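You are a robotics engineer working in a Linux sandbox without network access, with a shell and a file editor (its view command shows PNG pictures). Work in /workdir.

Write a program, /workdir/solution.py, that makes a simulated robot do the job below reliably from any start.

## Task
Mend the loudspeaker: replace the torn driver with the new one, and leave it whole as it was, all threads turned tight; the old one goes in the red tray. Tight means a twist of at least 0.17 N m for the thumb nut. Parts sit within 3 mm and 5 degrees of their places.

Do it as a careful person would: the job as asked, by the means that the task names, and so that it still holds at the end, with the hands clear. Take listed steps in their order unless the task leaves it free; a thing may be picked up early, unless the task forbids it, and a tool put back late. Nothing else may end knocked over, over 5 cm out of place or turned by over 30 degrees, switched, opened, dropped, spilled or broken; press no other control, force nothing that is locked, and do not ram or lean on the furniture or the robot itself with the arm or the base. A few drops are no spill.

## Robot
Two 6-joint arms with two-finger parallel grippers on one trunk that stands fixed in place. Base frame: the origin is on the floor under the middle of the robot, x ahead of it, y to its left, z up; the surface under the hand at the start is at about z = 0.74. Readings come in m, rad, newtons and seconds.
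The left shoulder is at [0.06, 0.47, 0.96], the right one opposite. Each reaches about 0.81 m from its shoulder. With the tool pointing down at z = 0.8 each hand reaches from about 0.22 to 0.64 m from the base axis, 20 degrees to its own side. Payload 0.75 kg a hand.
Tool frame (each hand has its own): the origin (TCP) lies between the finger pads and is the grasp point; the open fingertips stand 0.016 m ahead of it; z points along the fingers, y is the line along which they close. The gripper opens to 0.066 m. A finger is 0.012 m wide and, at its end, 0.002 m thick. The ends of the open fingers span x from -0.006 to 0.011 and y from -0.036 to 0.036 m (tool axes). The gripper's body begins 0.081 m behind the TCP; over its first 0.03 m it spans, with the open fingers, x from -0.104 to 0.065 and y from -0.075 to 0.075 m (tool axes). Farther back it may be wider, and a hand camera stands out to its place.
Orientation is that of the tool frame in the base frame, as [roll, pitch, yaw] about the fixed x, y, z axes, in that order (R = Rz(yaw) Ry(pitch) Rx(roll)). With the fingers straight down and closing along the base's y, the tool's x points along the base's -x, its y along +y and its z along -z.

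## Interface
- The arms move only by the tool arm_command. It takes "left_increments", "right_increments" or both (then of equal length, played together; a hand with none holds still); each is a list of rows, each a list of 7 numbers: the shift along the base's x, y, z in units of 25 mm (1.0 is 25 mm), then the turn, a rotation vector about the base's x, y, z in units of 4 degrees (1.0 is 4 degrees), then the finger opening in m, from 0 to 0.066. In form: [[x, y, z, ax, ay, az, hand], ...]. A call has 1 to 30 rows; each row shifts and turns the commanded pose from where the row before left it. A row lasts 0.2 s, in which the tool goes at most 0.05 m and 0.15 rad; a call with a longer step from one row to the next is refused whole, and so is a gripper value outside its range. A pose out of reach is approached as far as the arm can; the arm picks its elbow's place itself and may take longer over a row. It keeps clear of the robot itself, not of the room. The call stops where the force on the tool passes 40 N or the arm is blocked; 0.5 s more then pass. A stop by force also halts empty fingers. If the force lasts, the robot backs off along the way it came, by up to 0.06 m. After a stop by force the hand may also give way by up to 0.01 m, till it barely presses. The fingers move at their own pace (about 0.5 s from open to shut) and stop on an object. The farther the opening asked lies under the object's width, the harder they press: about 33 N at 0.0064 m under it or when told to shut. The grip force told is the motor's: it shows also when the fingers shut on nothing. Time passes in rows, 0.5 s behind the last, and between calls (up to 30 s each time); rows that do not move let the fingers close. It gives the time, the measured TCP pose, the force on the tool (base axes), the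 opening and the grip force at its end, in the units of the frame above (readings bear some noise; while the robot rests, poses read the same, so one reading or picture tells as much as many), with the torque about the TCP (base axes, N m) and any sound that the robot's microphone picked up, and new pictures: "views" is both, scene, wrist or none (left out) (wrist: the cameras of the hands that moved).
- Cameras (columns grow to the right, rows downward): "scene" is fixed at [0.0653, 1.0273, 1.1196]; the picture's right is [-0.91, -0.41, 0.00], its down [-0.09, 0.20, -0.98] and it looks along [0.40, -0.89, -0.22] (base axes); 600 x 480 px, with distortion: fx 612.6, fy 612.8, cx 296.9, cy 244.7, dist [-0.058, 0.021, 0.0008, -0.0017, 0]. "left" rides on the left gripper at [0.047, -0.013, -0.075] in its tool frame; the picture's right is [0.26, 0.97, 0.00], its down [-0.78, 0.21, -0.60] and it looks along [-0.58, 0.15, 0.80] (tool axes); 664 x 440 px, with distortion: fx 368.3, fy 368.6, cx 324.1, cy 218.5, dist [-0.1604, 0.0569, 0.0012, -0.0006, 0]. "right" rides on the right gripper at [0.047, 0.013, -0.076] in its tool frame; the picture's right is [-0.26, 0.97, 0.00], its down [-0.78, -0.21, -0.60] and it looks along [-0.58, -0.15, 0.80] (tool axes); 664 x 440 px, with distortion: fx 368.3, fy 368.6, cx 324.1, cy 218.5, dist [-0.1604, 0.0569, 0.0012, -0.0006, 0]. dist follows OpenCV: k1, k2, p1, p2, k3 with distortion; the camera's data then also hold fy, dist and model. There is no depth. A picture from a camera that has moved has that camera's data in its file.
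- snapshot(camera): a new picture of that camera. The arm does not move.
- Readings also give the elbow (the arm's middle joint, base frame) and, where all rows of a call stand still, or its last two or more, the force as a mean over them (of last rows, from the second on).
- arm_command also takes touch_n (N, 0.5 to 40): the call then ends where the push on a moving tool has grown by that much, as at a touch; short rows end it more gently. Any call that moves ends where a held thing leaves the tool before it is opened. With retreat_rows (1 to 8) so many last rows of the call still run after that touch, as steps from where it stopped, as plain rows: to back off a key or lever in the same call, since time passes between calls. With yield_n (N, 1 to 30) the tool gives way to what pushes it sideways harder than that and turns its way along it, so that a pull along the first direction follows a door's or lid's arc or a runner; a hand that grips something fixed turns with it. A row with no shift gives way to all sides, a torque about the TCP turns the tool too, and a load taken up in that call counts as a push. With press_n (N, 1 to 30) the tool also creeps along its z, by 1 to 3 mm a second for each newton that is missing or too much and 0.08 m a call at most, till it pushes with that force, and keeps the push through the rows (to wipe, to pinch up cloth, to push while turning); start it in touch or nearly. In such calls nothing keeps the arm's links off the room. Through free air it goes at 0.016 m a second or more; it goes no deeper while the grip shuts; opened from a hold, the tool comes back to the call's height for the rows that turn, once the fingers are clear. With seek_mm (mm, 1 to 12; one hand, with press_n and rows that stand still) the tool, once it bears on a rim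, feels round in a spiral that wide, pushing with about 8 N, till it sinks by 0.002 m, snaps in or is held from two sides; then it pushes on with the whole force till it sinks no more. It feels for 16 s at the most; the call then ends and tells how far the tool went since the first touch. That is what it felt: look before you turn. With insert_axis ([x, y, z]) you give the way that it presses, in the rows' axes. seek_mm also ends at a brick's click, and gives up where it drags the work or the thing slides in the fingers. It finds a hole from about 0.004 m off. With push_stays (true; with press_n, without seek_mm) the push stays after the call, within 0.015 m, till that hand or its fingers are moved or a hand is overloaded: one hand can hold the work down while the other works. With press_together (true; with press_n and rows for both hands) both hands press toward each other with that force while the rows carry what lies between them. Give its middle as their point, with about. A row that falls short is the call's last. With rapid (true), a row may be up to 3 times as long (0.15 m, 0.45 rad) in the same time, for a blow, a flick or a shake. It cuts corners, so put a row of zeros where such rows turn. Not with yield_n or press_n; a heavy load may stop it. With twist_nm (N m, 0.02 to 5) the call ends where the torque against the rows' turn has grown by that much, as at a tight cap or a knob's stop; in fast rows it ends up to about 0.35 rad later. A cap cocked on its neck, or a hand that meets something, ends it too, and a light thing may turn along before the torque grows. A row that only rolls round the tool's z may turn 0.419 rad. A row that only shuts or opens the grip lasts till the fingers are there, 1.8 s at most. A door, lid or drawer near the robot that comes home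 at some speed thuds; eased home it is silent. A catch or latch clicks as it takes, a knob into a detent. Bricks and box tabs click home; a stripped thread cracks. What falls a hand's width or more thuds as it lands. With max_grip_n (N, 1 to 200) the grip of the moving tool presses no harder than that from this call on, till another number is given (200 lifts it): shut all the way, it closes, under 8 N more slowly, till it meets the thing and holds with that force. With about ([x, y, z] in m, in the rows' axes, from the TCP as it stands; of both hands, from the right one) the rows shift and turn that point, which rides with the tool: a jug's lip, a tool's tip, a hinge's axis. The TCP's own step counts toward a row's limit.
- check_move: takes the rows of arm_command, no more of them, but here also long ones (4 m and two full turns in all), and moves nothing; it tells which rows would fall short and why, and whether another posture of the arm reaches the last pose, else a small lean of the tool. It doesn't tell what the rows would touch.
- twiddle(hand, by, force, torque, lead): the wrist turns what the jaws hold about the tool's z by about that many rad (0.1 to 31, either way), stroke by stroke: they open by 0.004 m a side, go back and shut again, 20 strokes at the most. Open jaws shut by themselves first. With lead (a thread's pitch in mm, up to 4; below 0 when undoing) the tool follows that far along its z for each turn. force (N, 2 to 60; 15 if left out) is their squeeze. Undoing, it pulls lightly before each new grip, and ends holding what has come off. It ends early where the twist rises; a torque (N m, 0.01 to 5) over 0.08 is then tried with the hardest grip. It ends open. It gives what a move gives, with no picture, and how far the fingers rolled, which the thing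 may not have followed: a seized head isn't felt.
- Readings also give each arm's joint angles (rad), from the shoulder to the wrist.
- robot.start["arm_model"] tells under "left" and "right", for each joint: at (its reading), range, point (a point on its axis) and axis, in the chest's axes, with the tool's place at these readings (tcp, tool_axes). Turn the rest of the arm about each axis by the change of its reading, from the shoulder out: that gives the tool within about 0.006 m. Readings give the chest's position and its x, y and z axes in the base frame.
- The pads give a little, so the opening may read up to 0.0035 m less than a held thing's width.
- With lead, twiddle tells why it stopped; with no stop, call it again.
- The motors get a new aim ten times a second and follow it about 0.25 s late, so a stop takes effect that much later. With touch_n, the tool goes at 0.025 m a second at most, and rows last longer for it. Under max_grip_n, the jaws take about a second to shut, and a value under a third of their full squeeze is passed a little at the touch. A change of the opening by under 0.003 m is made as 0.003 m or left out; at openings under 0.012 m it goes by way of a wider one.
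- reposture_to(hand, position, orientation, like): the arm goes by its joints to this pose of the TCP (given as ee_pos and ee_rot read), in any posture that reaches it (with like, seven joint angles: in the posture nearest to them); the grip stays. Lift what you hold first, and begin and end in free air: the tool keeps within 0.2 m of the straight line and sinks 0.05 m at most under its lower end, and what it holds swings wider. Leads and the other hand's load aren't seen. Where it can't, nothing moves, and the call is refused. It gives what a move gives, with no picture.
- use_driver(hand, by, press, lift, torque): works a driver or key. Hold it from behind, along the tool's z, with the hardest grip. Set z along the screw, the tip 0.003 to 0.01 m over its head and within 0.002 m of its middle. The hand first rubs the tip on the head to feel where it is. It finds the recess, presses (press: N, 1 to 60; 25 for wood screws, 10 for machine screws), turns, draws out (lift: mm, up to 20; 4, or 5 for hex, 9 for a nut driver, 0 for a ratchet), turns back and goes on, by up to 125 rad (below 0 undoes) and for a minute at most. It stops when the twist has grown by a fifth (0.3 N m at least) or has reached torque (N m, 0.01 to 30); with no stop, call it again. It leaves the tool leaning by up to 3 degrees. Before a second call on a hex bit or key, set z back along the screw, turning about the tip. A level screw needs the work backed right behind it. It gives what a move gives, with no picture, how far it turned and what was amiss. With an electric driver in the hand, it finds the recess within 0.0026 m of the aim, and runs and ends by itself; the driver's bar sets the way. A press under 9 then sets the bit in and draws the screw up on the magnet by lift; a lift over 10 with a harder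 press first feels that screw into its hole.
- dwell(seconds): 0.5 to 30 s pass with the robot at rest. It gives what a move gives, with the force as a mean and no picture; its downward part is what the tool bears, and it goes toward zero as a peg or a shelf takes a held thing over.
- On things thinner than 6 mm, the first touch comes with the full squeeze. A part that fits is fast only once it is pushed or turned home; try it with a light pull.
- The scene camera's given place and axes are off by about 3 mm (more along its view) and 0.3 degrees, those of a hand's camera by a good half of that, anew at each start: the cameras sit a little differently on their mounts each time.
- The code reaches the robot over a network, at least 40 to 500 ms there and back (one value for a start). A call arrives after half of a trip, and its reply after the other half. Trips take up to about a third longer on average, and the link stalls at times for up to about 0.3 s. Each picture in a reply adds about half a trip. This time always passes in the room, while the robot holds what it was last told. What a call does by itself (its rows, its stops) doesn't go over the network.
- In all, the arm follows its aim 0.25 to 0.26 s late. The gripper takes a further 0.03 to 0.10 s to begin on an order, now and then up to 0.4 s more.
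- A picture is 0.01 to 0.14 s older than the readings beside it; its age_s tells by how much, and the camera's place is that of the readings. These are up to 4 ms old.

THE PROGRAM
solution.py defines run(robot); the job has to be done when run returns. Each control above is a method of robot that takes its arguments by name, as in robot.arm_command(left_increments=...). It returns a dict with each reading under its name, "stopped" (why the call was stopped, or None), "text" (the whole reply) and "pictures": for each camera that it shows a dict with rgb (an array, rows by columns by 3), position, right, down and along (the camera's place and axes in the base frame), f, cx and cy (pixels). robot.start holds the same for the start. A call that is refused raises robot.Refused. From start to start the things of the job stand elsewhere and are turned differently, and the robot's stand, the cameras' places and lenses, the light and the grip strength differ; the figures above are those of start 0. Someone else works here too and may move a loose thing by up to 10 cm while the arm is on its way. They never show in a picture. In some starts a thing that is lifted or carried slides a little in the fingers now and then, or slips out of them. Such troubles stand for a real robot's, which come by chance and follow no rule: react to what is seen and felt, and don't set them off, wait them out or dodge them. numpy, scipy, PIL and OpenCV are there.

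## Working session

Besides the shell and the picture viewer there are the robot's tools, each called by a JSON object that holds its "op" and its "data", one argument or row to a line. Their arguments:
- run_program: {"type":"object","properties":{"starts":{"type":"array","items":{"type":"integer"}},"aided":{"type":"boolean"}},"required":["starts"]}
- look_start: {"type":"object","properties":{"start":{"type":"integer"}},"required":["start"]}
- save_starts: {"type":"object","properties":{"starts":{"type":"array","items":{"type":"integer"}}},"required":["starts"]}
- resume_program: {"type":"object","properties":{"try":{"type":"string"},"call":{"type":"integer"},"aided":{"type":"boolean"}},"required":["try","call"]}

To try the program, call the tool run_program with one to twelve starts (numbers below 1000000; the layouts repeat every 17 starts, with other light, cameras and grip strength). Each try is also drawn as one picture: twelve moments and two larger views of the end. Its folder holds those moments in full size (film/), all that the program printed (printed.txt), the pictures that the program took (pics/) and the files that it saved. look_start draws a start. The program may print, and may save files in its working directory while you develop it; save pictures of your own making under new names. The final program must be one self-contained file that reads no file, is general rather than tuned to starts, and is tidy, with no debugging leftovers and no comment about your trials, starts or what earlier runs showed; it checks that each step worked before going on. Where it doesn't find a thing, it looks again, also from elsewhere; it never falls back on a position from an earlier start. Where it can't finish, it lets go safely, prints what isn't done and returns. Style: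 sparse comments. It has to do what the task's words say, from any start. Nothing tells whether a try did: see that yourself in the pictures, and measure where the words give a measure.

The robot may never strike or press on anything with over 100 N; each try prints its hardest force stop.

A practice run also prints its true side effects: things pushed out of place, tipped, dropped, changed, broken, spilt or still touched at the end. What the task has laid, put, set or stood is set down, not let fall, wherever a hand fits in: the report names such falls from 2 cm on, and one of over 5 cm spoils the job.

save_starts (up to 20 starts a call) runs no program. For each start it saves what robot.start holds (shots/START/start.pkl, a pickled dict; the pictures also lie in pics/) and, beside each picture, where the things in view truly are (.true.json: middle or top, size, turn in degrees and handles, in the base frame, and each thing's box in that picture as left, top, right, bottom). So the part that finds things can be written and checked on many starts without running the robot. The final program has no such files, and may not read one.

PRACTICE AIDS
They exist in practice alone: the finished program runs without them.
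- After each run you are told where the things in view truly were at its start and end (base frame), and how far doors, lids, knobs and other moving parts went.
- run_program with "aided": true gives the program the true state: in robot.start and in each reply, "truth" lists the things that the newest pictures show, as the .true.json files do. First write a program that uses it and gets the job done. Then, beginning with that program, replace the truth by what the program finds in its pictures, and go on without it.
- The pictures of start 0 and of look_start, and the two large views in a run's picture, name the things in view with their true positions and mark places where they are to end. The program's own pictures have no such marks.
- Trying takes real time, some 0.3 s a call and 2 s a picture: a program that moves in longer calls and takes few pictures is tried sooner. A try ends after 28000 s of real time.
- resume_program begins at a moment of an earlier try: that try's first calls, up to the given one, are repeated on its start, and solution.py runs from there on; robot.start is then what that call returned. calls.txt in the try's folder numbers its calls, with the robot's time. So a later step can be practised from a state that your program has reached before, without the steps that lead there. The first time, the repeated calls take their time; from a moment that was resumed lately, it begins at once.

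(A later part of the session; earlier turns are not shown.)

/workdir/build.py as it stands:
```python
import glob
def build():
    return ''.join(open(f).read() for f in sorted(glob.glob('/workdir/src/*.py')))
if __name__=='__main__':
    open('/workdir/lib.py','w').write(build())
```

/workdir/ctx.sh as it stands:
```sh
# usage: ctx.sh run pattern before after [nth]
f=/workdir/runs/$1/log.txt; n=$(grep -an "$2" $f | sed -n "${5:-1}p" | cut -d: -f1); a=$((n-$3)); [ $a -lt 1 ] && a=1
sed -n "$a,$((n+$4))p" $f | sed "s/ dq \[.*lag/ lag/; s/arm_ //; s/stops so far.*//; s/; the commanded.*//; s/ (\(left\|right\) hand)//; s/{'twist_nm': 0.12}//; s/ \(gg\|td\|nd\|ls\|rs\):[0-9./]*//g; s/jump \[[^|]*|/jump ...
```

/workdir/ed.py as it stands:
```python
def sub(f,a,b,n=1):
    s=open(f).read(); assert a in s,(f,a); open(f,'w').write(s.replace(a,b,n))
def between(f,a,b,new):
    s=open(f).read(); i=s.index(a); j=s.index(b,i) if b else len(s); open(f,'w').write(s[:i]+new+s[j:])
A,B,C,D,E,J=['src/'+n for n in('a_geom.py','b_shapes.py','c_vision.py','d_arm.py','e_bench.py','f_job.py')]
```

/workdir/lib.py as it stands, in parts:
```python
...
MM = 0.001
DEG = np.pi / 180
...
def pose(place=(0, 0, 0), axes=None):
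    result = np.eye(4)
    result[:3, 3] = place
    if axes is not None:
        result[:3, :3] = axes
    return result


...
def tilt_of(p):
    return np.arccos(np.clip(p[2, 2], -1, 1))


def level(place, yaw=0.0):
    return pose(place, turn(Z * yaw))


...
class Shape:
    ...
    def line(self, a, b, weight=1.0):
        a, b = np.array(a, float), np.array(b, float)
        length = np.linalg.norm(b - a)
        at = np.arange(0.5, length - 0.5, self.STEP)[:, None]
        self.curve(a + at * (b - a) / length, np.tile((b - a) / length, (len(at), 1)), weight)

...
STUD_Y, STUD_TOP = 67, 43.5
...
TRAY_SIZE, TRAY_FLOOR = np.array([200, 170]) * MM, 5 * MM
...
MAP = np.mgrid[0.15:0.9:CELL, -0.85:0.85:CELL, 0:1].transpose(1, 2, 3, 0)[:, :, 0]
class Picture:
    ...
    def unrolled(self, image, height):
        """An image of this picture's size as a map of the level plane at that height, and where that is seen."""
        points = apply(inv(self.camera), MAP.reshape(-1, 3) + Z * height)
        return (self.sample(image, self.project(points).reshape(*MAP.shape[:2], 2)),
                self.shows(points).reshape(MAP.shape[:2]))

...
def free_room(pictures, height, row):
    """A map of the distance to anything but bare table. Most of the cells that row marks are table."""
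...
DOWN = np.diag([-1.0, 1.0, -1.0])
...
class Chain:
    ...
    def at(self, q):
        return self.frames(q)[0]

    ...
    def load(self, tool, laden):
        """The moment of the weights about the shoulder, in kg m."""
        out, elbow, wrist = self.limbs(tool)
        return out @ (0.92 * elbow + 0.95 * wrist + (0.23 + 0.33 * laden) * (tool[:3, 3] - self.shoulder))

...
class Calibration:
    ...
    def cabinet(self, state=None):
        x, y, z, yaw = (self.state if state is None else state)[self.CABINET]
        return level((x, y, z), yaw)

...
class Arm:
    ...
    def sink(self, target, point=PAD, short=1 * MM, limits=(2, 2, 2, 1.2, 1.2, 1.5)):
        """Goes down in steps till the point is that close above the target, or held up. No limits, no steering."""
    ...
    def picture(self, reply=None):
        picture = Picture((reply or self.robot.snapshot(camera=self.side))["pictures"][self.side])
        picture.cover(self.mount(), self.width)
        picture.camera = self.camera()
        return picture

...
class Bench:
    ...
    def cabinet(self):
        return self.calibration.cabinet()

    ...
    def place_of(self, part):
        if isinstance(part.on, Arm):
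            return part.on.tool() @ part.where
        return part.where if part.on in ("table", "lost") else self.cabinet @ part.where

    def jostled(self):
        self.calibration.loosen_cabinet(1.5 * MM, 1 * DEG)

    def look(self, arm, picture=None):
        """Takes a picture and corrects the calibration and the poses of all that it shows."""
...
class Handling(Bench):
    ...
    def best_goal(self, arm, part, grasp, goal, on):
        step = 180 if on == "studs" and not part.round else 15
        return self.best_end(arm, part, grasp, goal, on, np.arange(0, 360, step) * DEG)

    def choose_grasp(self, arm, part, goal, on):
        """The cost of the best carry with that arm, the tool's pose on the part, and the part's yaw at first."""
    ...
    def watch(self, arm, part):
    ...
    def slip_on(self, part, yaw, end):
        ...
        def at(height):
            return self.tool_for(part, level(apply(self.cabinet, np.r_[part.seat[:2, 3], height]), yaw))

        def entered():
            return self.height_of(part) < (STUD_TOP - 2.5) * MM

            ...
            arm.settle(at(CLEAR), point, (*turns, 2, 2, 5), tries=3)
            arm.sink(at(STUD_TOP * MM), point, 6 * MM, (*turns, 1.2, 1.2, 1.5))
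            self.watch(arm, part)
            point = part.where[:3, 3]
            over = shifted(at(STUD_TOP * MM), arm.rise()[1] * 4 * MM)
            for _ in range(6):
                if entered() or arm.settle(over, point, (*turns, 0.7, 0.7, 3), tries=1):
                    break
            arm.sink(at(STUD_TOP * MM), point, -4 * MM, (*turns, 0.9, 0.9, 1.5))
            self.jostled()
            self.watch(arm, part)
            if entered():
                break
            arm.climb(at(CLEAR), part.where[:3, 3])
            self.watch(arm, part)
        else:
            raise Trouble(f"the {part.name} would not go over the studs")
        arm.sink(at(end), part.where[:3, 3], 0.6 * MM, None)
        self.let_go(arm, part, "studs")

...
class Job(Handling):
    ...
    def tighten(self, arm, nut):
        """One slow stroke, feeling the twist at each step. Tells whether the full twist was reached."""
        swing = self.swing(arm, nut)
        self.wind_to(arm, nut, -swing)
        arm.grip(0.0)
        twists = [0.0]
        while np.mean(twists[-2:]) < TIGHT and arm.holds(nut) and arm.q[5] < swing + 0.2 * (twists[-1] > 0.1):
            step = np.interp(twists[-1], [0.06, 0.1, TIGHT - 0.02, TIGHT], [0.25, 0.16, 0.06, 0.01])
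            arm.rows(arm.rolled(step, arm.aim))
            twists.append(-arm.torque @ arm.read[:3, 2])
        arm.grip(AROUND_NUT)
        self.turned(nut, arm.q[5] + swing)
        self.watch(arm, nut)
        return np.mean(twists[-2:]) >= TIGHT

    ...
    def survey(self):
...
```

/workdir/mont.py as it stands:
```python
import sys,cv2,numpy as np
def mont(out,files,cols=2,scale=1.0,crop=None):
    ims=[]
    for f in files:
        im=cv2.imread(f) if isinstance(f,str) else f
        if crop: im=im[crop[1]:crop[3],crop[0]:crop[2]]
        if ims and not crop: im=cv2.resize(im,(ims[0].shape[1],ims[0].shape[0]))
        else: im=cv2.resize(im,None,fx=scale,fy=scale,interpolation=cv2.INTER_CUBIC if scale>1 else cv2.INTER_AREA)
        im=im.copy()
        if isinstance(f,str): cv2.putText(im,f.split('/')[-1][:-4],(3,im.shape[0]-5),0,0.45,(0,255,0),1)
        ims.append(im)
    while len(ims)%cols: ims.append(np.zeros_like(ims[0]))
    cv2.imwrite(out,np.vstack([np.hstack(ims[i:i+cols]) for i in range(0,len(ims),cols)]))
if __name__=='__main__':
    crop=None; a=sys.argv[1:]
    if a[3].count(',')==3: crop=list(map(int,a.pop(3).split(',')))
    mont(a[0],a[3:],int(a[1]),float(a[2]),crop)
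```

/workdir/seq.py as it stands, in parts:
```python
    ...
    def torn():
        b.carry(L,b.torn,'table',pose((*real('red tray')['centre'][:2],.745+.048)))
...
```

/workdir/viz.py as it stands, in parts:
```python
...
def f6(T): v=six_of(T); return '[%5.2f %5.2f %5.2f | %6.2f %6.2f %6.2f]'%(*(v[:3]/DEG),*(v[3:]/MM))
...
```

```bash
cd /workdir && python3 - <<'E'
from ed import *
sub(J,"twists.append(-arm.torque @ arm.read[:3, 2])","twists.append(arm.torque[2])")
E
python3 build.py; W=190 sh ctx.sh 034_start11 "right nut is not where" 22 3; echo; W=190 sh ctx.sh 034_start16 "right nut is not where" 22 3
```

```text
 corr [-1.7 -3.2 0.6 1.3 0.7 1.1] > [-1.8 -3. -1.3 0.6 0.5 1.4] cmd [ 1. -29. 0. -0. -6. -31.] got [ 0. -0. 1. -0. -5. -33.] lag [ 10. -38. 18. -19. -24. 24.]
 #348 t583 r n29 d[ 1.8 0.2 -0.9] r2 -> [ 413.8 -117. 910.4] F[2.9 3. 0.3] T[-0.05, 0.01, 0.0] w36.0 g0
 #349 t587 r n15 d[2. 2.3 4.5] r306 -> [ 416.6 -114.9 911.4] F[ 2.5 1. -1.2] T[0.03, -0.09, 0.03] w36.0 g0
 #350 t588 r n1 d[ -5.1 -4.2 -13. ] r3 -> [ 413.5 -118.2 910.5] F[-0.6 0.5 0.7] T[0.1, 0.0, 0.02] w36.1 g0
 corr [-3.2 -2.5 0. -6.2 0.6 -3.4] > [-2.3 -3.7 -0.3 -1.4 0.8 -2.3] cmd [ 9. 27. 0. -21. 27. 12.] got [ 6. -1. 5. -16. 16. 4.] lag [ 8. 1. -1. -14. 12. 22.]
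 #351 t588 r n1 d[-1.3 -0.2 -2.1] r1 -> [ 412.5 -118.4 909.9] F[0. 1.3 1. ] T[0.05, -0.05, 0.0] w36.1 g0
 corr [-2.3 -3.7 -0.3 -1.4 0.8 -2.3] > [-2.3 -3.9 -0. -0.5 0.2 -1.7] cmd [ 2. 4. 0. 0. 5. 10.] got [ 1. 1. 1. -0. 3. 6.] lag [ 8. 5. -1. -13. 14. 25.]
 #352 t589 r n1 d[-0.1 -0.1 -1.5] r0 -> [ 411.6 -118.9 908. ] F[-0.6 0.5 1.4] T[0.03, -0.04, -0.03] w36.0 g0
 corr [-2.3 -3.9 -0. -0.5 0.2 -1.7] > [-2.4 -4.4 0.3 0.6 -0.1 0.2] cmd [-0. 3. 0. 0. -0. 4.] got [0. 4. 1. 1. 3. 5.] lag [ 8. 4. -2. -14. 11. 24.]
 #353 t590 r n1 d[ 2.4 2.4 -0.3] r1 -> [ 411.9 -119.4 905. ] F[-2.2 -3.3 0.6] T[-0.01, 0.08, -0.01] w36.0 g0
 corr [-2.4 -4.4 0.3 0.6 -0.1 0.2] > [-2.3 -4.7 0.4 0.8 0.5 3.2] cmd [ 0. -0. 0. 0. -17. -0.] got [-1. 7. -2. -1. 1. 1.] lag [ 9. -3. -0. -13. -7. 23.]
 #354 t597 r n29 d[ 2.3 -0.1 11.5] r2 -> [ 414.1 -117.2 905.8] F[ 3.1 3.5 -1.1] T[-0.04, -0.01, 0.01] w36.0 g0 heard: thud, thud
 #355 t598 r n1 d[-1.9 -1.9 6.1] r0 -> [ 414.5 -118.2 911.1] F[ 3.7 3.4 -0.9] T[0.03, -0.06, 0.01] w36.0 g0
 corr [-2.8 -4.3 0. -2.4 0.5 1.5] > [-2.9 -4. -0.1 -2.1 1.4 -3.8] cmd [ 0. -12. 0. 0. 16. 4.] got [ -2. -11. 1. 1. 4. -4.] lag [ 6. -28. 5. -10. 10. 24.]
 #356 t599 r n1 d[ -2.8 -0.9 -14.5] r2 -> [ 411.5 -121.4 909.4] F[0.1 0.2 0.3] T[0.0, -0.03, 0.03] w36.0 g0
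 corr [-2.9 -4. -0.1 -2.1 1.4 -3.8] > [-2.9 -5.1 0.4 2.5 1.6 -2.1] cmd [ 3. 30. 0. 0. 7. 8.] got [-0. -1. 8. -0. 11. 8.] lag [ 9. 2. -3. -9. 6. 24.]
 #357 t600 r n1 d[ 1.9 4.1 -1.9] r1 -> [ 412.4 -119. 907.8] F[-1.9 -3. 1.2] T[-0.01, 0.08, 0.01] w36.0 g0
 corr [-2.9 -5.1 0.4 2.5 1.6 -2.1] > [-2.8 -4.6 0.4 0.1 0.5 -0.5] cmd [ 3. 3. 0. 0. -22. -0.] got [ 2. 4. -2. -0. -11. 2.] lag [10. 1. -2. -9. -6. 21.]
 #358 t600 r n1 d[ 0. -0. 0.] r2 -> [ 412.4 -118.4 906.6] F[-2.8 -3. -1.3] T[0.01, -0.02, -0.01] w36.0 g0
 corr [-2.8 -4.6 0.4 0.1 0.5 -0.5] > [-3. -4.5 -0.9 -0.3 0.1 0.7] cmd [ 0. -0. 0. 0. -0. -26.] got [ 0. 3. -1. 2. -2. -23.] lag [ 10. -1. -1. -11. -4. 18.]
 #359 t608 r n29 d[ 3.3 -0.5 11.9] r2 -> [ 414.3 -116.8 906.8] F[ 2.6 2. -1.3] T[-0.05, 0.0, -0.01] w36.0 g0
 look #360 r 2.3s cab 0.84/122 jump [ 0.55 -1.16 -0.12] ln:0.71/43 rn:0.13/164 turns 4.58
PRINT Trying again, as the right nut is not where it should be
 #361 t610 r n2 d[0. 0. 0.] r0 -> [ 414.4 -116.9 907.1] F[ 2.4 2.5 -0.3] T[-0.06, 0.04, 0.02] w36.0 g0
 #362 t611 r n4 d[ 2.2 2. 31.7] r1 -> [ 417.1 -114. 935.1] F[ 0.4 1.5 -2.2] T[0.06, -0.05, -0.02] w36.0 g0
 miss [-4.1 -0.1 -6.4] [-0. 0.9 -0.2] lag [ 4. -36. 7. -9. -3. 23.] slack 58 load 0.81

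 #332 t520 l n14 d[ 1.3 -2.4 11.9] r282 -> [459.5 34.6 906.1] F[ 5.7 -6.9 0. ] T[0.03, 0.09, 0.03] w35.9 g0
 #333 t520 l n1 d[-6.6 7.3 -1.7] r3 -> [452.4 41.8 906.2] F[ 0.4 0.2 -1.7] T[-0.07, -0.05, -0.01] w35.9 g0
 corr [-1.8 -1.6 -0.3 -2.5 0.3 -0.4] > [-1.8 -4.5 -1.1 8.2 0.6 -0.2] cmd [ -0. 1. 0. -0. 49. -24.] got [ -1. 2. -6. -1. 56. -15.] lag [ 6. -51. 50. 19. -42. 8.]
 #334 t521 l n1 d[ 3.7 -4.1 -0.3] r2 -> [455.1 38.1 907. ] F[ 2.4 -3.1 0.1] T[0.05, 0.06, 0.01] w35.9 g0
 corr [-1.8 -4.5 -1.1 8.2 0.6 -0.2] > [-1.9 -3.2 -1. 3.4 1.1 -1.1] cmd [ 0. 2. 0. -0. -28. 13.] got [ -1. -0. -2. -1. -21. 1.] lag [ 7. -49. 52. 20. -49. 20.]
 #335 t522 l n1 d[ 3. -1.6 0.4] r1 -> [456.9 34.9 907.5] F[ 3. -3. -0.9] T[0.05, 0.05, 0.0] w35.9 g0
 corr [-1.9 -3.2 -1. 3.4 1.1 -1.1] > [-1.9 -2.2 -0. -0.4 2. -1.7] cmd [ 2. -0. 0. -0. -16. 11.] got [ -1. -1. 1. 2. -19. 16.] lag [ 10. -48. 50. 18. -46. 15.]
 #336 t523 l n1 d[ -0.1 3. -25.3] r3 -> [457.2 36.5 895.2] F[-2.9 3.5 1.2] T[0.04, 0.01, -0.01] w35.9 g0
 corr [-1.9 -2.2 -0. -0.4 2. -1.7] > [-1.8 -3.2 -1.1 0.7 0.7 10.7] cmd [ 3. 43. 0. -0. -0. -23.] got [ 2. 20. 2. -0. -3. -18.] lag [ 11. -25. 48. 18. -43. 10.]
 #337 t529 l n29 d[-0.1 -4. 17.3] r1 -> [458.2 35.6 894.9] F[ 6.3 -5.7 0.5] T[0.06, 0.12, -0.02] w35.6 g0
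 #338 t533 l n15 d[ 1. -0.9 -0.1] r307 -> [472.1 50.2 897.1] F[ 1.5 4.9 -2.5] T[0.04, 0.01, -0.16] w35.6 g0
 #339 t534 l n1 d[-15.1 -9.5 19.3] r3 -> [449.6 29.2 909.8] F[ 3.2 -1.4 -2.3] T[0.03, -0.03, 0.02] w35.9 g1
 corr [ -4.1 -5.2 -0.7 0.9 -20.1 9.8] > [-1.3 -4.5 -0.9 0.6 11.3 -2.9] cmd [-14. -34. 0. 48. 21. -13.] got [-37. -14. -17. 44. 19. -44.] lag [ -5. -46. 17. 21. -12. 14.]
 #340 t535 l n1 d[ 10.8 10.6 -24.9] r2 -> [454.8 32.8 909.9] F[ 1. -1.4 0. ] T[0.08, 0.08, 0.03] w35.6 g0
 corr [-1.3 -4.5 -0.9 0.6 11.3 -2.9] > [-0.8 -4.1 0. -0.3 5.1 -3. ] cmd [26. 42. 0. 0. -5. 28.] got [ 15. -5. 9. 12. -11. 30.] lag [ 6. 1. 8. 9. -5. 11.]
 #341 t536 l n1 d[ 3.6 3.6 -2.7] r0 -> [459.3 37.4 904. ] F[ 0.9 -1.3 0.1] T[0.06, 0.04, -0.01] w35.6 g0
 corr [-0.8 -4.1 0. -0.3 5.1 -3. ] > [-0.7 -4.7 -0.2 0.1 -1.4 3. ] cmd [ 9. 5. 0. 0. -0. 4.] got [12. 11. -2. 3. 1. 8.] lag [ 3. -5. 9. 6. -6. 7.]
 #342 t536 l n1 d[ 0.3 -2.2 24.8] r2 -> [459.2 36.6 908.7] F[ 1. -2.5 -2. ] T[-0.05, -0.08, -0.03] w35.6 g0
 corr [-0.7 -4.7 -0.2 0.1 -1.4 3. ] > [-0.6 -4.2 -0.1 -0.5 -0.7 -1.8] cmd [ -0. -42. 0. 6. -0. 0.] got [-0. -9. 2. 2. -2. 2.] lag [ 3. -38. 8. 11. -4. 5.]
 #343 t539 l n29 d[ 1.2 -1.1 -2.8] r1 -> [467.7 42.4 911.5] F[-1.8 2.3 -0.5] T[-0.02, -0.05, 0.01] w19.8 g2 stopped in row 5: the held thing left the tool
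 #344 t540 l n2 d[0. 0. 0.] r0 -> [467.1 42.3 910.6] F[ 1.6 -1.8 0.5] T[0.05, 0.02, 0.02] w36.1 g0
 look #345 l 1.9s cab 0.19/404 jump [ -0.00 0.00 -0.00] ln:0.18/25 rn:0.22/180 turns 5.55
PRINT Trying again, as the right nut is not where it should be
 #346 t542 l n2 d[0. 0. 0.] r0 -> [467.1 42.3 910.5] F[ 2.7 -2.4 1. ] T[0.05, 0.04, 0.0] w36.1 g0
 #347 t543 l n4 d[-4. 4.2 34.4] r2 -> [464.2 45.8 931.1] F[ 2.1 -1.4 -1.3] T[-0.09, -0.03, 0.0] w36.1 g0
 miss [-1.4 -0.3 -4.3] [-0.1 0.2 0. ] lag [ 3. -50. 30. 5. -17. 3.] slack 12 load 0.92
```

```bash
cd /workdir && for s in 3 14; do grep -a "TRUTH new\|found new\|RECOVER new" runs/034_start$s/log.txt | head -4; done; W=170 sh ctx.sh 034_start9 "would not go over" 75 1 | grep -av "^ #" | cut -c1-150
```

```text
     TRUTH new driver [0.486, -0.301, 0.774] 96.0 0
  found new driver table [-0.26 -0.21  6.47 | 487.01 -304.01 788.07]
     TRUTH new driver [0.486, -0.301, 0.774] 96.0 0
RECOVER new driver table [-0.16 -0.25  3.14 | 551.19 -340.47 787.81]
     TRUTH new driver [0.414, -0.267, 0.774] -119.0 0
  found new driver table [-0.11  0.09 150.98 | 412.35 -261.64 787.79]
     TRUTH new driver [0.414, -0.267, 0.774] -119.0 0
RECOVER new driver table [-0.35  0.11 155.81 | 490.35 -324.48 788.09]
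 sink from [ -0.8 0.3 -16.1]
 sink True [ 0.6 1.1 -3.1]
 look #255 r 2.0s cab 0.51/179 jump [ 0.12 0.23 -0.10] 
 held new driver [12.15 44.21 27.67 | 4.16 0.07 11.98] in cab [-1.43 1.26 -0.19 | -0.75 -1.25 46.67]
 corr [-0. -1.9 0.2 1.8 0.3 0.8] > [-0.1 -1.5 0.7 0.8 1.6 1.5] cmd [ 0. -0. 0. -15. -10. 19.] got [ -0. 3. -1. -18. -2. 24.] lag [ -4. -17. -16. -6. -
 corr [-0.1 -1.5 0.7 0.8 1.6 1.5] > [-0.1 -1. 0.3 -1.4 0.2 0.3] cmd [ 0. -0. 0. 13. -9. -10.] got [ 0. 1. -2. -4. -10. 1.] lag [ -5. -18. -14. 11. -9.
 corr [-0.1 -1. 0.3 -1.4 0.2 0.3] > [ 0. -1.8 -0.1 0.4 -0.6 1.8] cmd [ 0. -33. 0. 15. 18. -19.] got [ 0. -0. -1. 23. 10. -31.] lag [ -5. -50. -13. 3. 
 corr [ 0. -1.8 -0.1 0.4 -0.6 1.8] > [-0.1 -1.4 0.4 0.1 1. 0.6] cmd [ 0. -4. 0. -14. -0. 20.] got [ -1. -1. 1. -14. -0. 22.] lag [ -4. -53. -14. 3. -0
 corr [-0.1 -1.4 0.4 0.1 1. 0.6] > [-0.1 -1.7 0.1 1.1 -0.2 -0. ] cmd [ 0. -5. 0. 11. -0. -16.] got [ 1. -4. 1. 15. 2. -18.] lag [ -5. -54. -15. -1. -3
 corr [-0.1 -1.7 0.1 1.1 -0.2 -0. ] > [-0.4 -0.9 0.5 -0.3 0.3 -2.2] cmd [ 0. -0. 0. -14. -6. 20.] got [ -1. -2. 1. -13. -8. 21.] lag [ -4. -52. -16. -
 sink from [-0.6 -0.3 -6.2]
 corr [-0.4 -0.9 0.5 -0.5 0.3 -4. ] > [ 0.1 -1.7 0.2 0.1 0.4 2.2] cmd [ 0. 48. 0. -0. -0. -10.] got [ 1. 11. -3. -1. 5. -9.] lag [ -5. -15. -14. -2. -
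 corr [ 1. -2.2 -0.7 -1.6 0.1 -2. ] > [ 0.8 -2.5 -0.5 -1.2 0.1 -1.7] cmd [ 0. -0. 0. 16. 14. 10.] got [-0. 1. -3. 10. 5. -6.] lag [ -5. -11. -4. 5. 3.
 sink True [-0.5 -0.4 4.3]
 look #266 r 1.8s cab 0.52/161 jump [ 0.10 -0.20 -0.08] 
 held new driver [12.15 44.21 27.67 | 4.16 0.07 11.98] in cab [-2.53 0.99 0.32 | 0.41 0.72 39.28]
 miss [ 1.4 -1.2 16.3] [-1.1 -1. 1.1] lag [ -7. -59. -4. -6. -2. -7.] slack 117 load 1.00
 miss [0.1 2.4 2.7] [ 0.3 -0.5 0.1] lag [ -4. -55. -15. -10. -4. 3.] slack 115 load 0.99
 look #269 r 2.1s cab 0.43/148 jump [ 0.03 0.48 -0.55] 
 held new driver [12.30 48.13 26.69 | 6.48 0.15 14.44] in cab [-2.12 3.78 0.79 | 2.50 -1.05 53.05]
 corr [-1.5 -4.1 -0.9 -0.8 2.6 5.5] > [-1. -1.8 -0.2 -1.6 -1.5 -2. ] cmd [ 17. -12. 29. -85. -14. 100.] got [ 16. -14. 17. -90. -8. 102.] lag [ -3. -5
 corr [-1. -1.8 -0.2 -1.6 -1.5 -2. ] > [-1.2 -0.9 0. -0.8 -0.6 -0.3] cmd [ 0. -6. 24. -63. -18. 66.] got [ -1. -3. 19. -44. -19. 53.] lag [ -2. -56. 2
 corr [-1.2 -0.9 0. -0.8 -0.6 -0.3] > [-0.6 -0.3 0.1 -1. -2.6 -1. ] cmd [ 8. 3. 9. -39. -0. 36.] got [ 8. -1. 7. -48. -1. 46.] lag [ -2. -53. 4. -16. 
 sink from [ 1.3 -2.5 -16. ]
 corr [-0.6 -0.3 0.1 -0.3 -2.5 -4. ] > [-0. -1.2 -0.1 1.8 -1.7 5.6] cmd [-3. 50. -0. -9. 0. -0.] got [ 0. 12. 7. -11. -2. 3.] lag [ -5. -14. -4. -14. 
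 corr [-0. -1.2 -0.1 1.4 -1.8 -2. ] > [ 0.4 -1.3 0.1 0.9 0.3 3.9] cmd [ -0. 11. -0. -32. 0. 33.] got [ -1. 13. -1. -27. -0. 24.] lag [ -4. -16. -3. -1
 sink True [ 0.1 0.6 -0.5]
 look #275 r 1.8s cab 0.43/173 jump [ 0.42 -0.14 -0.13] 
 held new driver [12.19 48.09 26.52 | 6.46 0.13 14.40] in cab [-1.34 0.50 -0.21 | -0.56 -0.35 44.15]
 corr [ 0.5 -1.3 -0. 1. -0.2 3.3] > [ 0.5 -1. 0.4 1.9 0.2 2.9] cmd [ 0. -36. 0. -7. -0. 9.] got [ 2. -3. 6. -21. 2. 28.] lag [ -6. -49. -10. -5. -8. -
 corr [ 0.5 -1. 0.4 1.9 0.2 2.9] > [ 0.6 -0.5 0.2 0.5 0.2 1.1] cmd [ 0. -0. 0. -23. -8. 30.] got [ -0. -1. -0. -13. -6. 10.] lag [ -6. -48. -9. -16. -
 sink from [ 0. 0.3 -2.9]
 corr [ 0.4 -0.3 0.6 -1. 0.7 -3.8] > [ 0.2 -0.4 0.5 -1.2 0.9 -3.8] cmd [ 0. 5. 0. 18. -0. -23.] got [ -2. 0. -2. 12. -1. -12.] lag [ -4. -6. -7. 7. -6
 corr [ 0.2 -0.4 0.5 -1.2 0.9 -3.8] > [-0. -0.6 0.4 -1.3 0.9 -3.7] cmd [ 0. 4. 0. 18. -0. -23.] got [ -2. -0. -2. 16. -1. -15.] lag [ -2. -2. -4. 9. -
 corr [-0. -0.6 0.4 -1.3 0.9 -3.7] > [-0.2 -0.9 0.2 -1.5 1.3 -3.8] cmd [ 0. 4. 0. 18. -0. -22.] got [ -3. 0. -4. 20. -0. -23.] lag [ 1. 2. -0. 6. -4. 
 sink False [-1.8 -0. 0.2]
 look #282 r 1.7s cab 0.41/128 jump [ -0.20 -0.23 0.05] 
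 held new driver [12.09 48.10 26.57 | 6.44 0.14 14.38] in cab [-0.47 0.68 -0.77 | 1.98 0.25 43.25]
 miss [ 2.2 -1.7 8. ] [ 0.9 -1.6 -0.6] lag [ -3. -56. 2. -8. -10. 2.] slack 124 load 0.98
 miss [-1. -1.7 -2.8] [-0.1 0.4 -0.1] lag [ -6. -51. -19. -5. -9. -2.] slack 123 load 0.98
 look #285 r 1.7s cab 0.69/80 jump [ -0.37 0.48 -0.54] 
 held new driver [12.00 48.03 26.52 | 6.41 0.15 14.44] in cab [ 0.47 -0.15 0.08 | 1.01 2.79 61.86]
PRINT Trying again, as the new driver would not go over the studs
 look #286 r 2.4s cab 0.69/80 jump [ -1.29 0.30 -0.02] 
```

```bash
cd /workdir && python3 - <<'E'
from ed import *
sub(J,'''            arm.sink(at(STUD_TOP * MM), point, -4 * MM, (*turns, 0.9, 0.9, 1.5))
            self.jostled()
            self.watch(arm, part)
            if entered():
''','''            for depth in 4 * MM, 8 * MM:
                free = arm.sink(at(STUD_TOP * MM), point, -depth, (*turns, 0.9, 0.9, 1.5))
                self.jostled()
                self.watch(arm, part)
                if entered() or not free:
                    break
            if entered():
''')
E
python3 build.py; sed -n '/^# -.*table\|^MAP\|^CELL/,$p' src/c_vision.py | head -90; ls shots/8/pics; python3 -c "
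from mont import mont
import cv2,numpy as np
a=[cv2.imread(f'shots/8/pics/000_{n}.png') for n in('scene','left','right')]
a=[cv2.resize(i,(600,400)) for i in a]
cv2.imwrite('/tmp/m.png',np.hstack(a))"
```

```text
CELL = 5 * MM
MAP = np.mgrid[0.15:0.9:CELL, -0.85:0.85:CELL, 0:1].transpose(1, 2, 3, 0)[:, :, 0]


class Picture:
    """A camera's picture, with its lens and the edges in it."""

    def __init__(self, data):
        self.rgb = np.ascontiguousarray(data["rgb"])
        self.height, self.width = self.rgb.shape[:2]
        self.focal = np.array([data["f"], data.get("fy", data["f"])])
        self.centre = np.array([data["cx"], data["cy"]])
        self.dist = np.array(data.get("dist", np.zeros(5)), float)
        axes = Rotation.from_matrix(np.c_[data["right"], data["down"], data["along"]]).as_matrix()
        self.told = pose(data["position"], axes)
        self.soft = cv2.GaussianBlur(self.rgb.astype(np.float32), (0, 0), 0.6) + 25
        self.covered = np.zeros((self.height, self.width), np.uint8)
        self.maps, self.mount, self.fingers, self.camera = {}, None, [], self.told

    def project(self, points):
        x, y = (points[:, :2] / np.maximum(points[:, 2:], 1e-3)).T.clip(-1.6, 1.6)
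        k1, k2, p1, p2, k3 = self.dist
        r2 = x * x + y * y
        radial = 1 + r2 * (k1 + r2 * (k2 + r2 * k3))
        bent = np.c_[x * radial + 2 * p1 * x * y + p2 * (r2 + 2 * x * x),
                     y * radial + p1 * (r2 + 2 * y * y) + 2 * p2 * x * y]
        return bent * self.focal + self.centre

    def slopes(self, points):
        """How the pixels move with the points: an array of n by 2 by 3."""
        pixels = self.project(points)
        return np.stack([self.project(points + 1e-5 * axis) - pixels for axis in np.eye(3)], 2) / 1e-5

    def rays(self, pixels):
        pixels = np.array(pixels, float).reshape(-1, 2)
        points = np.c_[(pixels - self.centre) / self.focal, np.ones(len(pixels))]
        for _ in range(12):
            points[:, :2] += (pixels - self.project(points)) / self.focal
        return points

    def cover(self, mount, opening):
        """Marks where the fingers stand in the picture."""
        self.mount = mount
        for points in finger_points(opening):
            seen = apply(inv(mount), points)
            seen = seen[np.abs(seen[:, :2]).max(1) < 1.55 * seen[:, 2]]
            if len(seen) > 2:
                cv2.fillConvexPoly(self.covered, cv2.convexHull(self.project(seen).astype(np.int32)), 1)
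        self.covered = cv2.dilate(self.covered, np.ones((7, 7), np.uint8))
        self.fingers = [ConvexHull(apply(inv(mount), piece)).equations for piece in finger_corners(opening + 2 * MM)]

    def shows(self, points, margin=4):
        u, v = self.project(points).T
        inside = (u > margin) & (u < self.width - 1 - margin) & (v > margin) & (v < self.height - 1 - margin)
        inside &= points[:, 2] > 0.03
        clear = self.covered[(v * inside).astype(int), (u * inside).astype(int)] == 0
        if self.fingers:
            between = inside & ~clear & (apply(self.mount, points)[:, 2] < FINGERTIP)
            for planes in self.fingers:
                rate = points[between] @ planes[:, :3].T + 1e-12
                at = -planes[:, 3] / rate
                between[between] = np.where(rate < 0, at, 0).max(1) > np.where(rate > 0, at, 1).min(1)
            clear |= between
        return inside & clear

    def sample(self, image, pixels):
        grid = pixels.astype(np.float32).reshape(len(pixels), -1, 2)
        found = cv2.remap(image, grid[..., 0], grid[..., 1], cv2.INTER_LINEAR, borderMode=cv2.BORDER_REPLICATE)
        return found.reshape(pixels.shape[:-1] + image.shape[2:])

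    def unrolled(self, image, height):
        """An image of this picture's size as a map of the level plane at that height, and where that is seen."""
        points = apply(inv(self.camera), MAP.reshape(-1, 3) + Z * height)
        return (self.sample(image, self.project(points).reshape(*MAP.shape[:2], 2)),
                self.shows(points).reshape(MAP.shape[:2]))

    def edge_map(self, blur):
        """For eight directions, how near each pixel is to an edge across that direction."""
        if blur not in self.maps:
            smooth = cv2.GaussianBlur(np.log(self.soft), (0, 0), 1.0)
            gx, gy = (cv2.Sobel(smooth, cv2.CV_32F, i, 1 - i, scale=1 / 8) for i in (1, 0))
            xx, yy, xy = (gx * gx).mean(2), (gy * gy).mean(2), (gx * gy).mean(2)
            angle = np.arctan2(2 * xy, xx - yy) / 2
            size = np.sqrt(np.hypot(xx - yy, 2 * xy))
            size = np.maximum(size - 1.5 * np.median(size), 0)
            size = size / (size + 0.04) * (self.covered == 0)
            layers = []
            for k in range(8):
                layer = (size * np.exp(-(wrap(angle - k * np.pi / 8, np.pi) / 0.3) ** 2)).astype(np.float32)
                layer = cv2.dilate(layer, np.ones((2 * int(blur / 2) + 1,) * 2, np.uint8))
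000_left.json
000_left.png
000_left.true.json
000_right.json
000_right.png
000_right.true.json
000_scene.json
000_scene.png
000_scene.true.json
```

View /tmp/m.png

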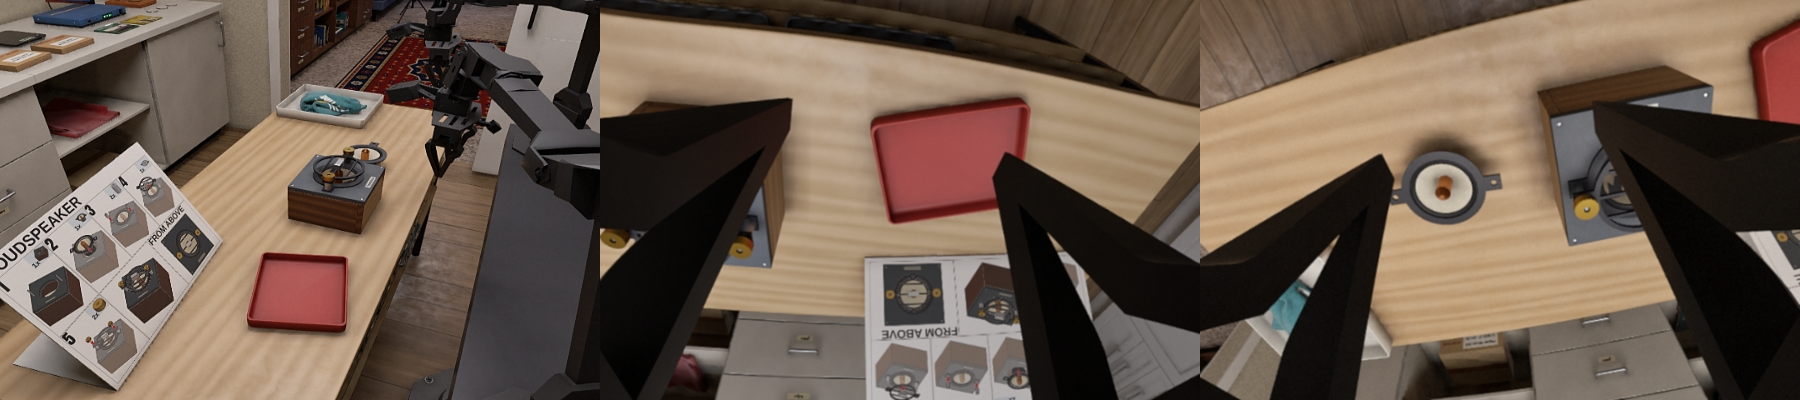

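```bash
cd /workdir && sed -n '/^def sweep/,$p' src/c_vision.py; cat > t31.py <<'E'
from viz import *
import types,time
st=pickle.load(open('shots/8/start.pkl','rb'))
b=Job(types.SimpleNamespace(start=st)); b.survey()
print(f6(b.cabinet),f6(b.tray.where))
for p in b.nuts+b.sleeves+[b.guard]: p.on='lost'
L,R=b.arms; t=b.torn
goal=pose(np.r_[b.tray.where[:2,3],b.table_height+TRAY_FLOOR+t.foot])
for a in b.arms: print(a.side,a.chain.shoulder,b.choose_grasp(a,t,goal,'table')[0])
def rep(a,goal):
    t0=time.time(); c,g,y=b.choose_grasp(a,t,goal,'table')
    if g is None: return 'none'
    s=level(b.place_of(t)[:3,3],y); e=b.best_goal(a,t,g,goal,'table')[1]
    return '%s c%.0f lean %.0f loads %.2f %.2f (%.1fs)'%(a.side[0],c,tilt_of(g@pose(axes=DOWN))/DEG,a.chain.load(s@g,True),a.chain.load(e@g,True),time.time()-t0),e
for x,y in (.40,.02),(.40,.04),(.40,.06),(.42,.05),(.39,0),(.38,-.03):
    spot=pose((x,y,b.table_height+t.foot)); t.on,t.where='studs',t.seat
    r=rep(R,spot)
    if r=='none': print(x,y,r); continue
    t.on,t.where='table',r[1]; print(x,y,r[0],rep(L,goal)[0])
E
python3 t31.py
```

```text
def sweep(picture, shape, middle, reach, yaws, things, count):
    """Slides a shape about the level plane through a pose; gives the poses at which its edges fit best."""
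    back = inv(picture.camera)
    others = [(other, back @ where) for other, where in things]
    step = 3.5 * np.linalg.norm(apply(back, middle[:3, 3])) / picture.focal[0]
    offsets = np.mgrid[-6:7, -6:7, 0:1].reshape(3, -1).T * step
    cells = int(round(reach / (13 * step)))
    layers = picture.edge_map(4)
    layers = layers - 0.7 * layers.mean(0)
    found = []
    for cell in np.mgrid[-cells:cells + 1, -cells:cells + 1, 0:1].reshape(3, -1).T * 13 * step:
        place = apply(back, middle[:3, 3] + cell)
        if place[2] < 0.05 or np.abs(place[:2]).max() > 1.1 * place[2] + shape.size:
            continue
        for yaw in yaws:
            where = pose(middle[:3, 3] + cell, turn(Z * yaw) @ middle[:3, :3])
            outline = Outline(picture, shape, back @ where, others, 6.0)
            if len(outline.points) > 7:
                points = apply(back @ where, outline.points) + (offsets @ back[:3, :3].T)[:, None]
                u, v = (picture.project(points.reshape(-1, 3)) + 0.5).astype(int).T.reshape(2, len(offsets), -1)
                inside = (u >= 0) & (u < picture.width) & (v >= 0) & (v < picture.height)
                scores = (layers[outline.layers, v * inside, u * inside] * inside) @ outline.weights
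                scores /= outline.weights.sum() + 0.3 * shape.size / step + 4
                found.append((scores.max(), shifted(where, offsets[scores.argmax()])))
    best = []
    for _, where in sorted(found, key=lambda f: -f[0]):
        if len(best) < count and all(np.linalg.norm((where - b)[:3, 3]) > 0.3 * shape.size for b in best):
            best.append(where)
    return best


def redness(pictures, height):
    """A map with 1 where the pictures show red, -1 where they show something else, 0 where it is dark or unseen."""
    total = np.zeros(MAP.shape[:2])
    for picture in pictures:
        colours, shown = picture.unrolled(np.log(picture.soft), height)
        total += shown * np.where(colours @ [1, -2, 1] > 0.3, 1, -1 * (colours.max(2) > np.log(120)))
    return total.clip(-1, 1).astype(np.float32)


def match_rectangle(signs, size):
    """For each yaw and cell of a map of signs, how well a rectangle of that size fits there."""
    yaws = np.arange(0, 180, 6) * DEG
    grid = np.mgrid[-34:35, -34:35, 0:1].transpose(1, 2, 3, 0)[:, :, 0] * CELL
    scores = []
    for yaw in yaws:
        beyond = (np.abs(grid @ turn(Z * yaw))[..., :2] - np.array(size) / 2).max(2)
        stencil = np.where(beyond < 0, 1.0, -1.0 * (beyond < 0.025)) / (beyond < 0).sum()
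        scores.append(cv2.filter2D(signs, -1, stencil, borderType=cv2.BORDER_CONSTANT))
    return yaws, np.array(scores)


def free_room(pictures, height, row):
    """A map of the distance to anything but bare table. Most of the cells that row marks are table."""
    bare = np.zeros(MAP.shape[:2], np.uint8)
    for picture in pictures:
        smooth = cv2.GaussianBlur(np.log(picture.soft), (0, 0), 1.8)
        slope = np.hypot(*(cv2.Sobel(smooth, cv2.CV_32F, i, 1 - i, scale=1 / 8) for i in (1, 0))).max(2)
        values, shown = picture.unrolled(np.dstack([smooth, cv2.dilate(slope, np.ones((3, 3), np.uint8))]), height)
        plain = shown & (values[..., 3] < 0.035)
        if (plain & row).sum() > 50:
            off = values[..., :3] - np.median(values[plain & row, :3], axis=0)
            bare |= plain & (np.abs(off.mean(2)) < 0.22) & (np.ptp(off, axis=2) < 0.14)
    return cv2.distanceTransform(cv2.medianBlur(bare, 3), cv2.DIST_L2, 5) * CELL


class Fit:
    """Poses of cameras and things, fitted together to the edges in pictures and to what was known before."""

    EDGE_SIGMA = 1.5

    def __init__(self):
        self.poses, self.shapes, self.links, self.views = {}, {}, [], []
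        self.covariance = None
        self.support = {}

    def add(self, name, where, covariance=None, shape=None, on=None):
        self.poses[name] = where if on is None else self.poses[on] @ where
        if shape is not None:
            self.shapes[name] = shape
        if covariance is not None:
            self.link(on, name, where, covariance)

    def link(self, on, name, where, covariance):
        self.links.append((on, name, inv(where), np.linalg.inv(covariance)))

    def view(self, picture, camera, names):
        self.views.append((picture, camera, list(names)))

    def between(self, a, b):
        return inv(self.poses[a]) @ self.poses[b]

    def columns(self, name):
        at = 6 * list(self.poses).index(name)
        return slice(at, at + 6)

    def relative_slopes(self, a, b):
        slopes = np.zeros((6, 6 * len(self.poses)))
        slopes[:, self.columns(b)] = np.eye(6)
        if a is not None:
            slopes[:, self.columns(a)] = -adjoint(self.between(b, a))
        return slopes

    def doubt(self, a, b):
        slopes = self.relative_slopes(a, b)
        return slopes @ self.covariance @ slopes.T

    def outlines(self, spacing=3.0):
        found = []
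        for picture, camera, names in self.views:
            placed = {name: (shape, self.between(camera, name)) for name, shape in self.shapes.items()}
            for name in names:
                outline = Outline(picture, *placed[name], [v for k, v in placed.items() if k != name], spacing)
                if len(outline.points) > 2:
                    found.append((camera, name, outline))
        return found

    def priors(self):
        size = 6 * len(self.poses)
        matrix, vector, cost = np.eye(size) * 1e-3, np.zeros(size), 0.0
        for on, name, back, information in self.links:
            miss = six_of(back @ (self.poses[name] if on is None else self.between(on, name)))
            slopes = self.relative_slopes(on, name)
            matrix += slopes.T @ information @ slopes
            vector -= slopes.T @ information @ miss
            cost += miss @ information @ miss
        return matrix, vector, cost

    def step(self, change):
        self.poses = {name: p @ nudge(change[self.columns(name)]) for name, p in self.poses.items()}

    def refine(self, widths=(3.0, 1.5, 1.0)):
        """Returns the total agreement of the edges, less the strain on the links."""
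        outlines = []
        for width in widths:
            outlines = self.outlines()
            for _, _, outline in outlines:
                outline.search(np.ceil(2.5 * width + 1))
            for _ in range(4):
                matrix, vector, _ = self.priors()
                for camera, name, outline in outlines:
                    in_camera = self.between(camera, name)
                    miss, agree = outline.misses(in_camera, width)
                    weights = agree * outline.weights / (self.EDGE_SIGMA * max(width, 1)) ** 2
                    own = np.einsum("ni,nij->nj", outline.normals, outline.slopes(in_camera))
                    slopes = self.relative_slopes(camera, name)
                    matrix += slopes.T @ (own.T * weights) @ own @ slopes
                    vector += slopes.T @ (own.T @ (weights * miss))
                self.covariance = np.linalg.inv(matrix)
                self.step(self.covariance @ vector)
        self.support = {name: np.zeros(2) for name in self.shapes}
        for camera, name, outline in outlines:
            agree = outline.misses(self.between(camera, name), widths[-1])[1]
            self.support[name] += [agree @ outline.weights, outline.weights.sum()]
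        return sum(s[0] for s in self.support.values()) - self.priors()[2]

    def share(self, name):
        found, sought = self.support[name]
        return found / max(sought, 1e-9)

    def guesses(self, count, rng):
        """Tries many poses that the links allow against blurred edge maps; returns the most promising."""
        matrix, vector, _ = self.priors()
        root = np.linalg.cholesky(np.linalg.inv(matrix))
        self.step(np.linalg.solve(matrix, vector))
        outlines = self.outlines(spacing=8.0)
        if not outlines:
            return [np.zeros(len(root))]
        moves = [o.slopes(self.between(c, n)) @ self.relative_slopes(c, n) @ root for c, n, o in outlines]
        stacked = np.concatenate(moves).reshape(-1, len(root))
        power, ways = np.linalg.eigh(stacked.T @ stacked / len(stacked) * 2)
        ways, reach = ways[:, power > 0.3], np.sqrt(power[power > 0.3])
        if not len(reach) or reach.max() < 2.5:
            return [np.zeros(len(root))]
        moves = [(m @ ways).astype(np.float32) for m in moves]

        def scores(tries, blur):
            total = -0.25 * (tries ** 2).sum(1)
            for (_, _, outline), move in zip(outlines, moves):
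                picture = outline.picture
                at = (outline.pixels[:, :, None] + 0.5).astype(np.float32) + move @ tries.T.astype(np.float32)
                u = at[:, 0].clip(0, picture.width - 1).astype(int)
                v = at[:, 1].clip(0, picture.height - 1).astype(int)
                total += outline.weights @ picture.edge_map(blur)[outline.layers[:, None], v, u]
            return total

        def distinct(tries, values, most, apart):
            chosen = []
            for t in tries[np.argsort(-values)[:400]]:
                if len(chosen) < most and all(np.linalg.norm((t - c) * reach) > apart for c in chosen):
                    chosen.append(t)
            return np.array(chosen)

        tries = np.vstack([np.zeros(len(reach)), rng.normal(size=(2500, len(reach))) * 1.2])
        seeds = distinct(tries, scores(tries, 8), 10, 7)
        for blur, stride in (8, 4), (8, 2.5), (4, 2), (4, 1.3), (2, 1), (2, 0.6):
            tries = seeds[:, None] + rng.normal(size=(len(seeds), 90, len(reach))) * np.minimum(stride / reach, 0.6)
            tries[:, 0] = seeds
            values = scores(tries.reshape(-1, len(reach)), blur).reshape(len(seeds), -1)
            seeds = tries[np.arange(len(seeds)), values.argmax(1)]
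        return [root @ ways @ t for t in distinct(seeds, values.max(1), count, 2.5)]

    def solve(self, count=3):
        results = []
        changes = self.guesses(count, np.random.default_rng(0))
        start = self.poses
        for change in changes:
            self.poses = start
            self.step(change)
            results.append((self.refine(), self.poses, self.covariance, self.support))
        score, self.poses, self.covariance, self.support = max(results, key=lambda r: r[0])
        return score
[ 0.00  0.00 -0.65 | 507.25 -95.04 848.98] [-0.33 -0.35 108.47 | 469.29 225.16 735.12]
left [0.06 0.47 0.96] 129.69171740520443
right [ 0.06 -0.47  0.96] inf
0.4 0.02 r c42 lean 30 loads 0.99 1.03 (0.6s) l c29 lean 26 loads 1.00 0.83 (0.3s)
0.4 0.04 r c54 lean 32 loads 0.98 1.05 (0.6s) l c19 lean 18 loads 1.00 0.84 (0.2s)
0.4 0.06 r c66 lean 34 loads 0.98 1.08 (0.6s) l c11 lean 10 loads 1.00 0.88 (0.2s)
0.42 0.05 r c71 lean 38 loads 0.96 1.08 (0.8s) l c18 lean 18 loads 1.00 0.84 (0.2s)
0.39 0 r c27 lean 26 loads 1.00 1.00 (0.4s) l c36 lean 34 loads 1.00 0.80 (0.2s)
0.38 -0.03 r c27 lean 26 loads 1.00 0.95 (0.3s) l c40 lean 30 loads 1.02 0.81 (0.3s)
```

```bash
cd /workdir && cat > t32.py <<'E'
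from viz import *
import types,time
for n in range(17):
    st=pickle.load(open(f'shots/{n}/start.pkl','rb'))
    b=Job(types.SimpleNamespace(start=st)); b.survey()
    for p in b.nuts+b.sleeves+[b.guard]: p.on='lost'
    out=[]
    for t,goal,on in (b.torn,pose(np.r_[b.tray.where[:2,3],b.table_height+TRAY_FLOOR+b.torn.foot]),'table'),(b.new,b.cabinet@b.new.seat,'studs'):
        if t is b.new: b.torn.on='lost'
        for a in b.arms:
            c,g,y=b.choose_grasp(a,t,goal,on)
            if g is None: continue
            s=level(b.place_of(t)[:3,3],y); e=b.best_goal(a,t,g,goal,on)[1]
            out.append('%s-%s c%.0f L%.0f G %.2f %.2f'%(t.name[0],a.side[0],c,tilt_of(g@pose(axes=DOWN))/DEG,a.chain.load(s@g,True),a.chain.load(e@g,True)))
    print(n,' | '.join(out),flush=True)
E
python3 t32.py
```

```text
0 t-l c34 L32 G 1.00 0.61 | n-r c48 L38 G 0.58 1.01
1 t-l c80 L44 G 1.08 0.66 | n-r c43 L18 G 0.74 1.04
2 t-l c34 L30 G 1.00 0.56 | n-r c52 L18 G 0.74 1.06
3 t-l c83 L46 G 1.08 0.64 | n-r c31 L22 G 0.79 1.00
4 t-l c61 L44 G 1.03 0.58 | n-r c17 L12 G 0.63 1.00
5 t-l c57 L44 G 1.02 0.64 | n-r c22 L14 G 0.63 1.00
6 t-l c81 L44 G 1.08 0.71 | n-r c37 L22 G 0.69 1.01
7 t-l c34 L30 G 1.00 0.56 | n-r c39 L28 G 0.74 1.00
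8 t-l c130 L50 G 1.19 0.76 | n-r c38 L22 G 0.81 1.02
9 t-l c47 L42 G 1.01 0.67 | n-r c59 L42 G 0.74 1.02
10 t-l c12 L12 G 1.00 0.61 | n-r c66 L50 G 0.58 1.02
11 t-l c60 L44 G 1.02 0.59 | n-r c19 L12 G 0.71 1.00
12 t-l c33 L30 G 1.00 0.62 | n-r c46 L20 G 0.66 1.04
13 t-l c29 L22 G 1.01 0.62 | n-r c40 L32 G 0.65 1.00
14 t-l c76 L44 G 1.07 0.69 | n-r c36 L28 G 0.70 1.00
15 t-l c28 L26 G 1.00 0.62 | n-r c90 L44 G 0.88 1.08
16 t-l c10 L10 G 1.00 0.66 | n-r c118 L48 G 0.89 1.15
```

```bash
cd /workdir && cat > t33.py <<'E'
from viz import *
import types,time
ims=[]
for n in 8,16:
    st=pickle.load(open(f'shots/{n}/start.pkl','rb'))
    b=Job(types.SimpleNamespace(start=st)); b.survey()
    pics=[b.look(a,a.picture(st)) for a in b.arms]
    away=np.abs(MAP-b.cabinet[:3,3]); row=(away[...,0]<.1)&(away[...,1]<.6)
    room=free_room(pics,b.table_height,row)
    for p in pics:
        c,s=p.unrolled(p.rgb,b.table_height); im=(c*s[...,None])[:,:,::-1].copy()
        im[(room>0.045)]=im[(room>0.045)]//2+np.array([0,100,0],np.uint8); im[(room==0)]//=2
        im=im[:90,110:230]; im=cv2.resize(im,None,fx=5,fy=5,interpolation=cv2.INTER_NEAREST)
        for x in np.arange(.2,.6,.1): cv2.line(im,(0,int((x-.15)*1000)),(600,int((x-.15)*1000)),(255,255,255),1)
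        for y in np.arange(-.3,.3,.1): cv2.line(im,(int((y+.3)*1000),0),(int((y+.3)*1000),600),(255,255,255),1)
        ims.append(im)
cv2.imwrite('/tmp/m.png',np.vstack([np.hstack(ims[:2]),np.hstack(ims[2:])]))
E
python3 t33.py
```

```text
(no output)
```

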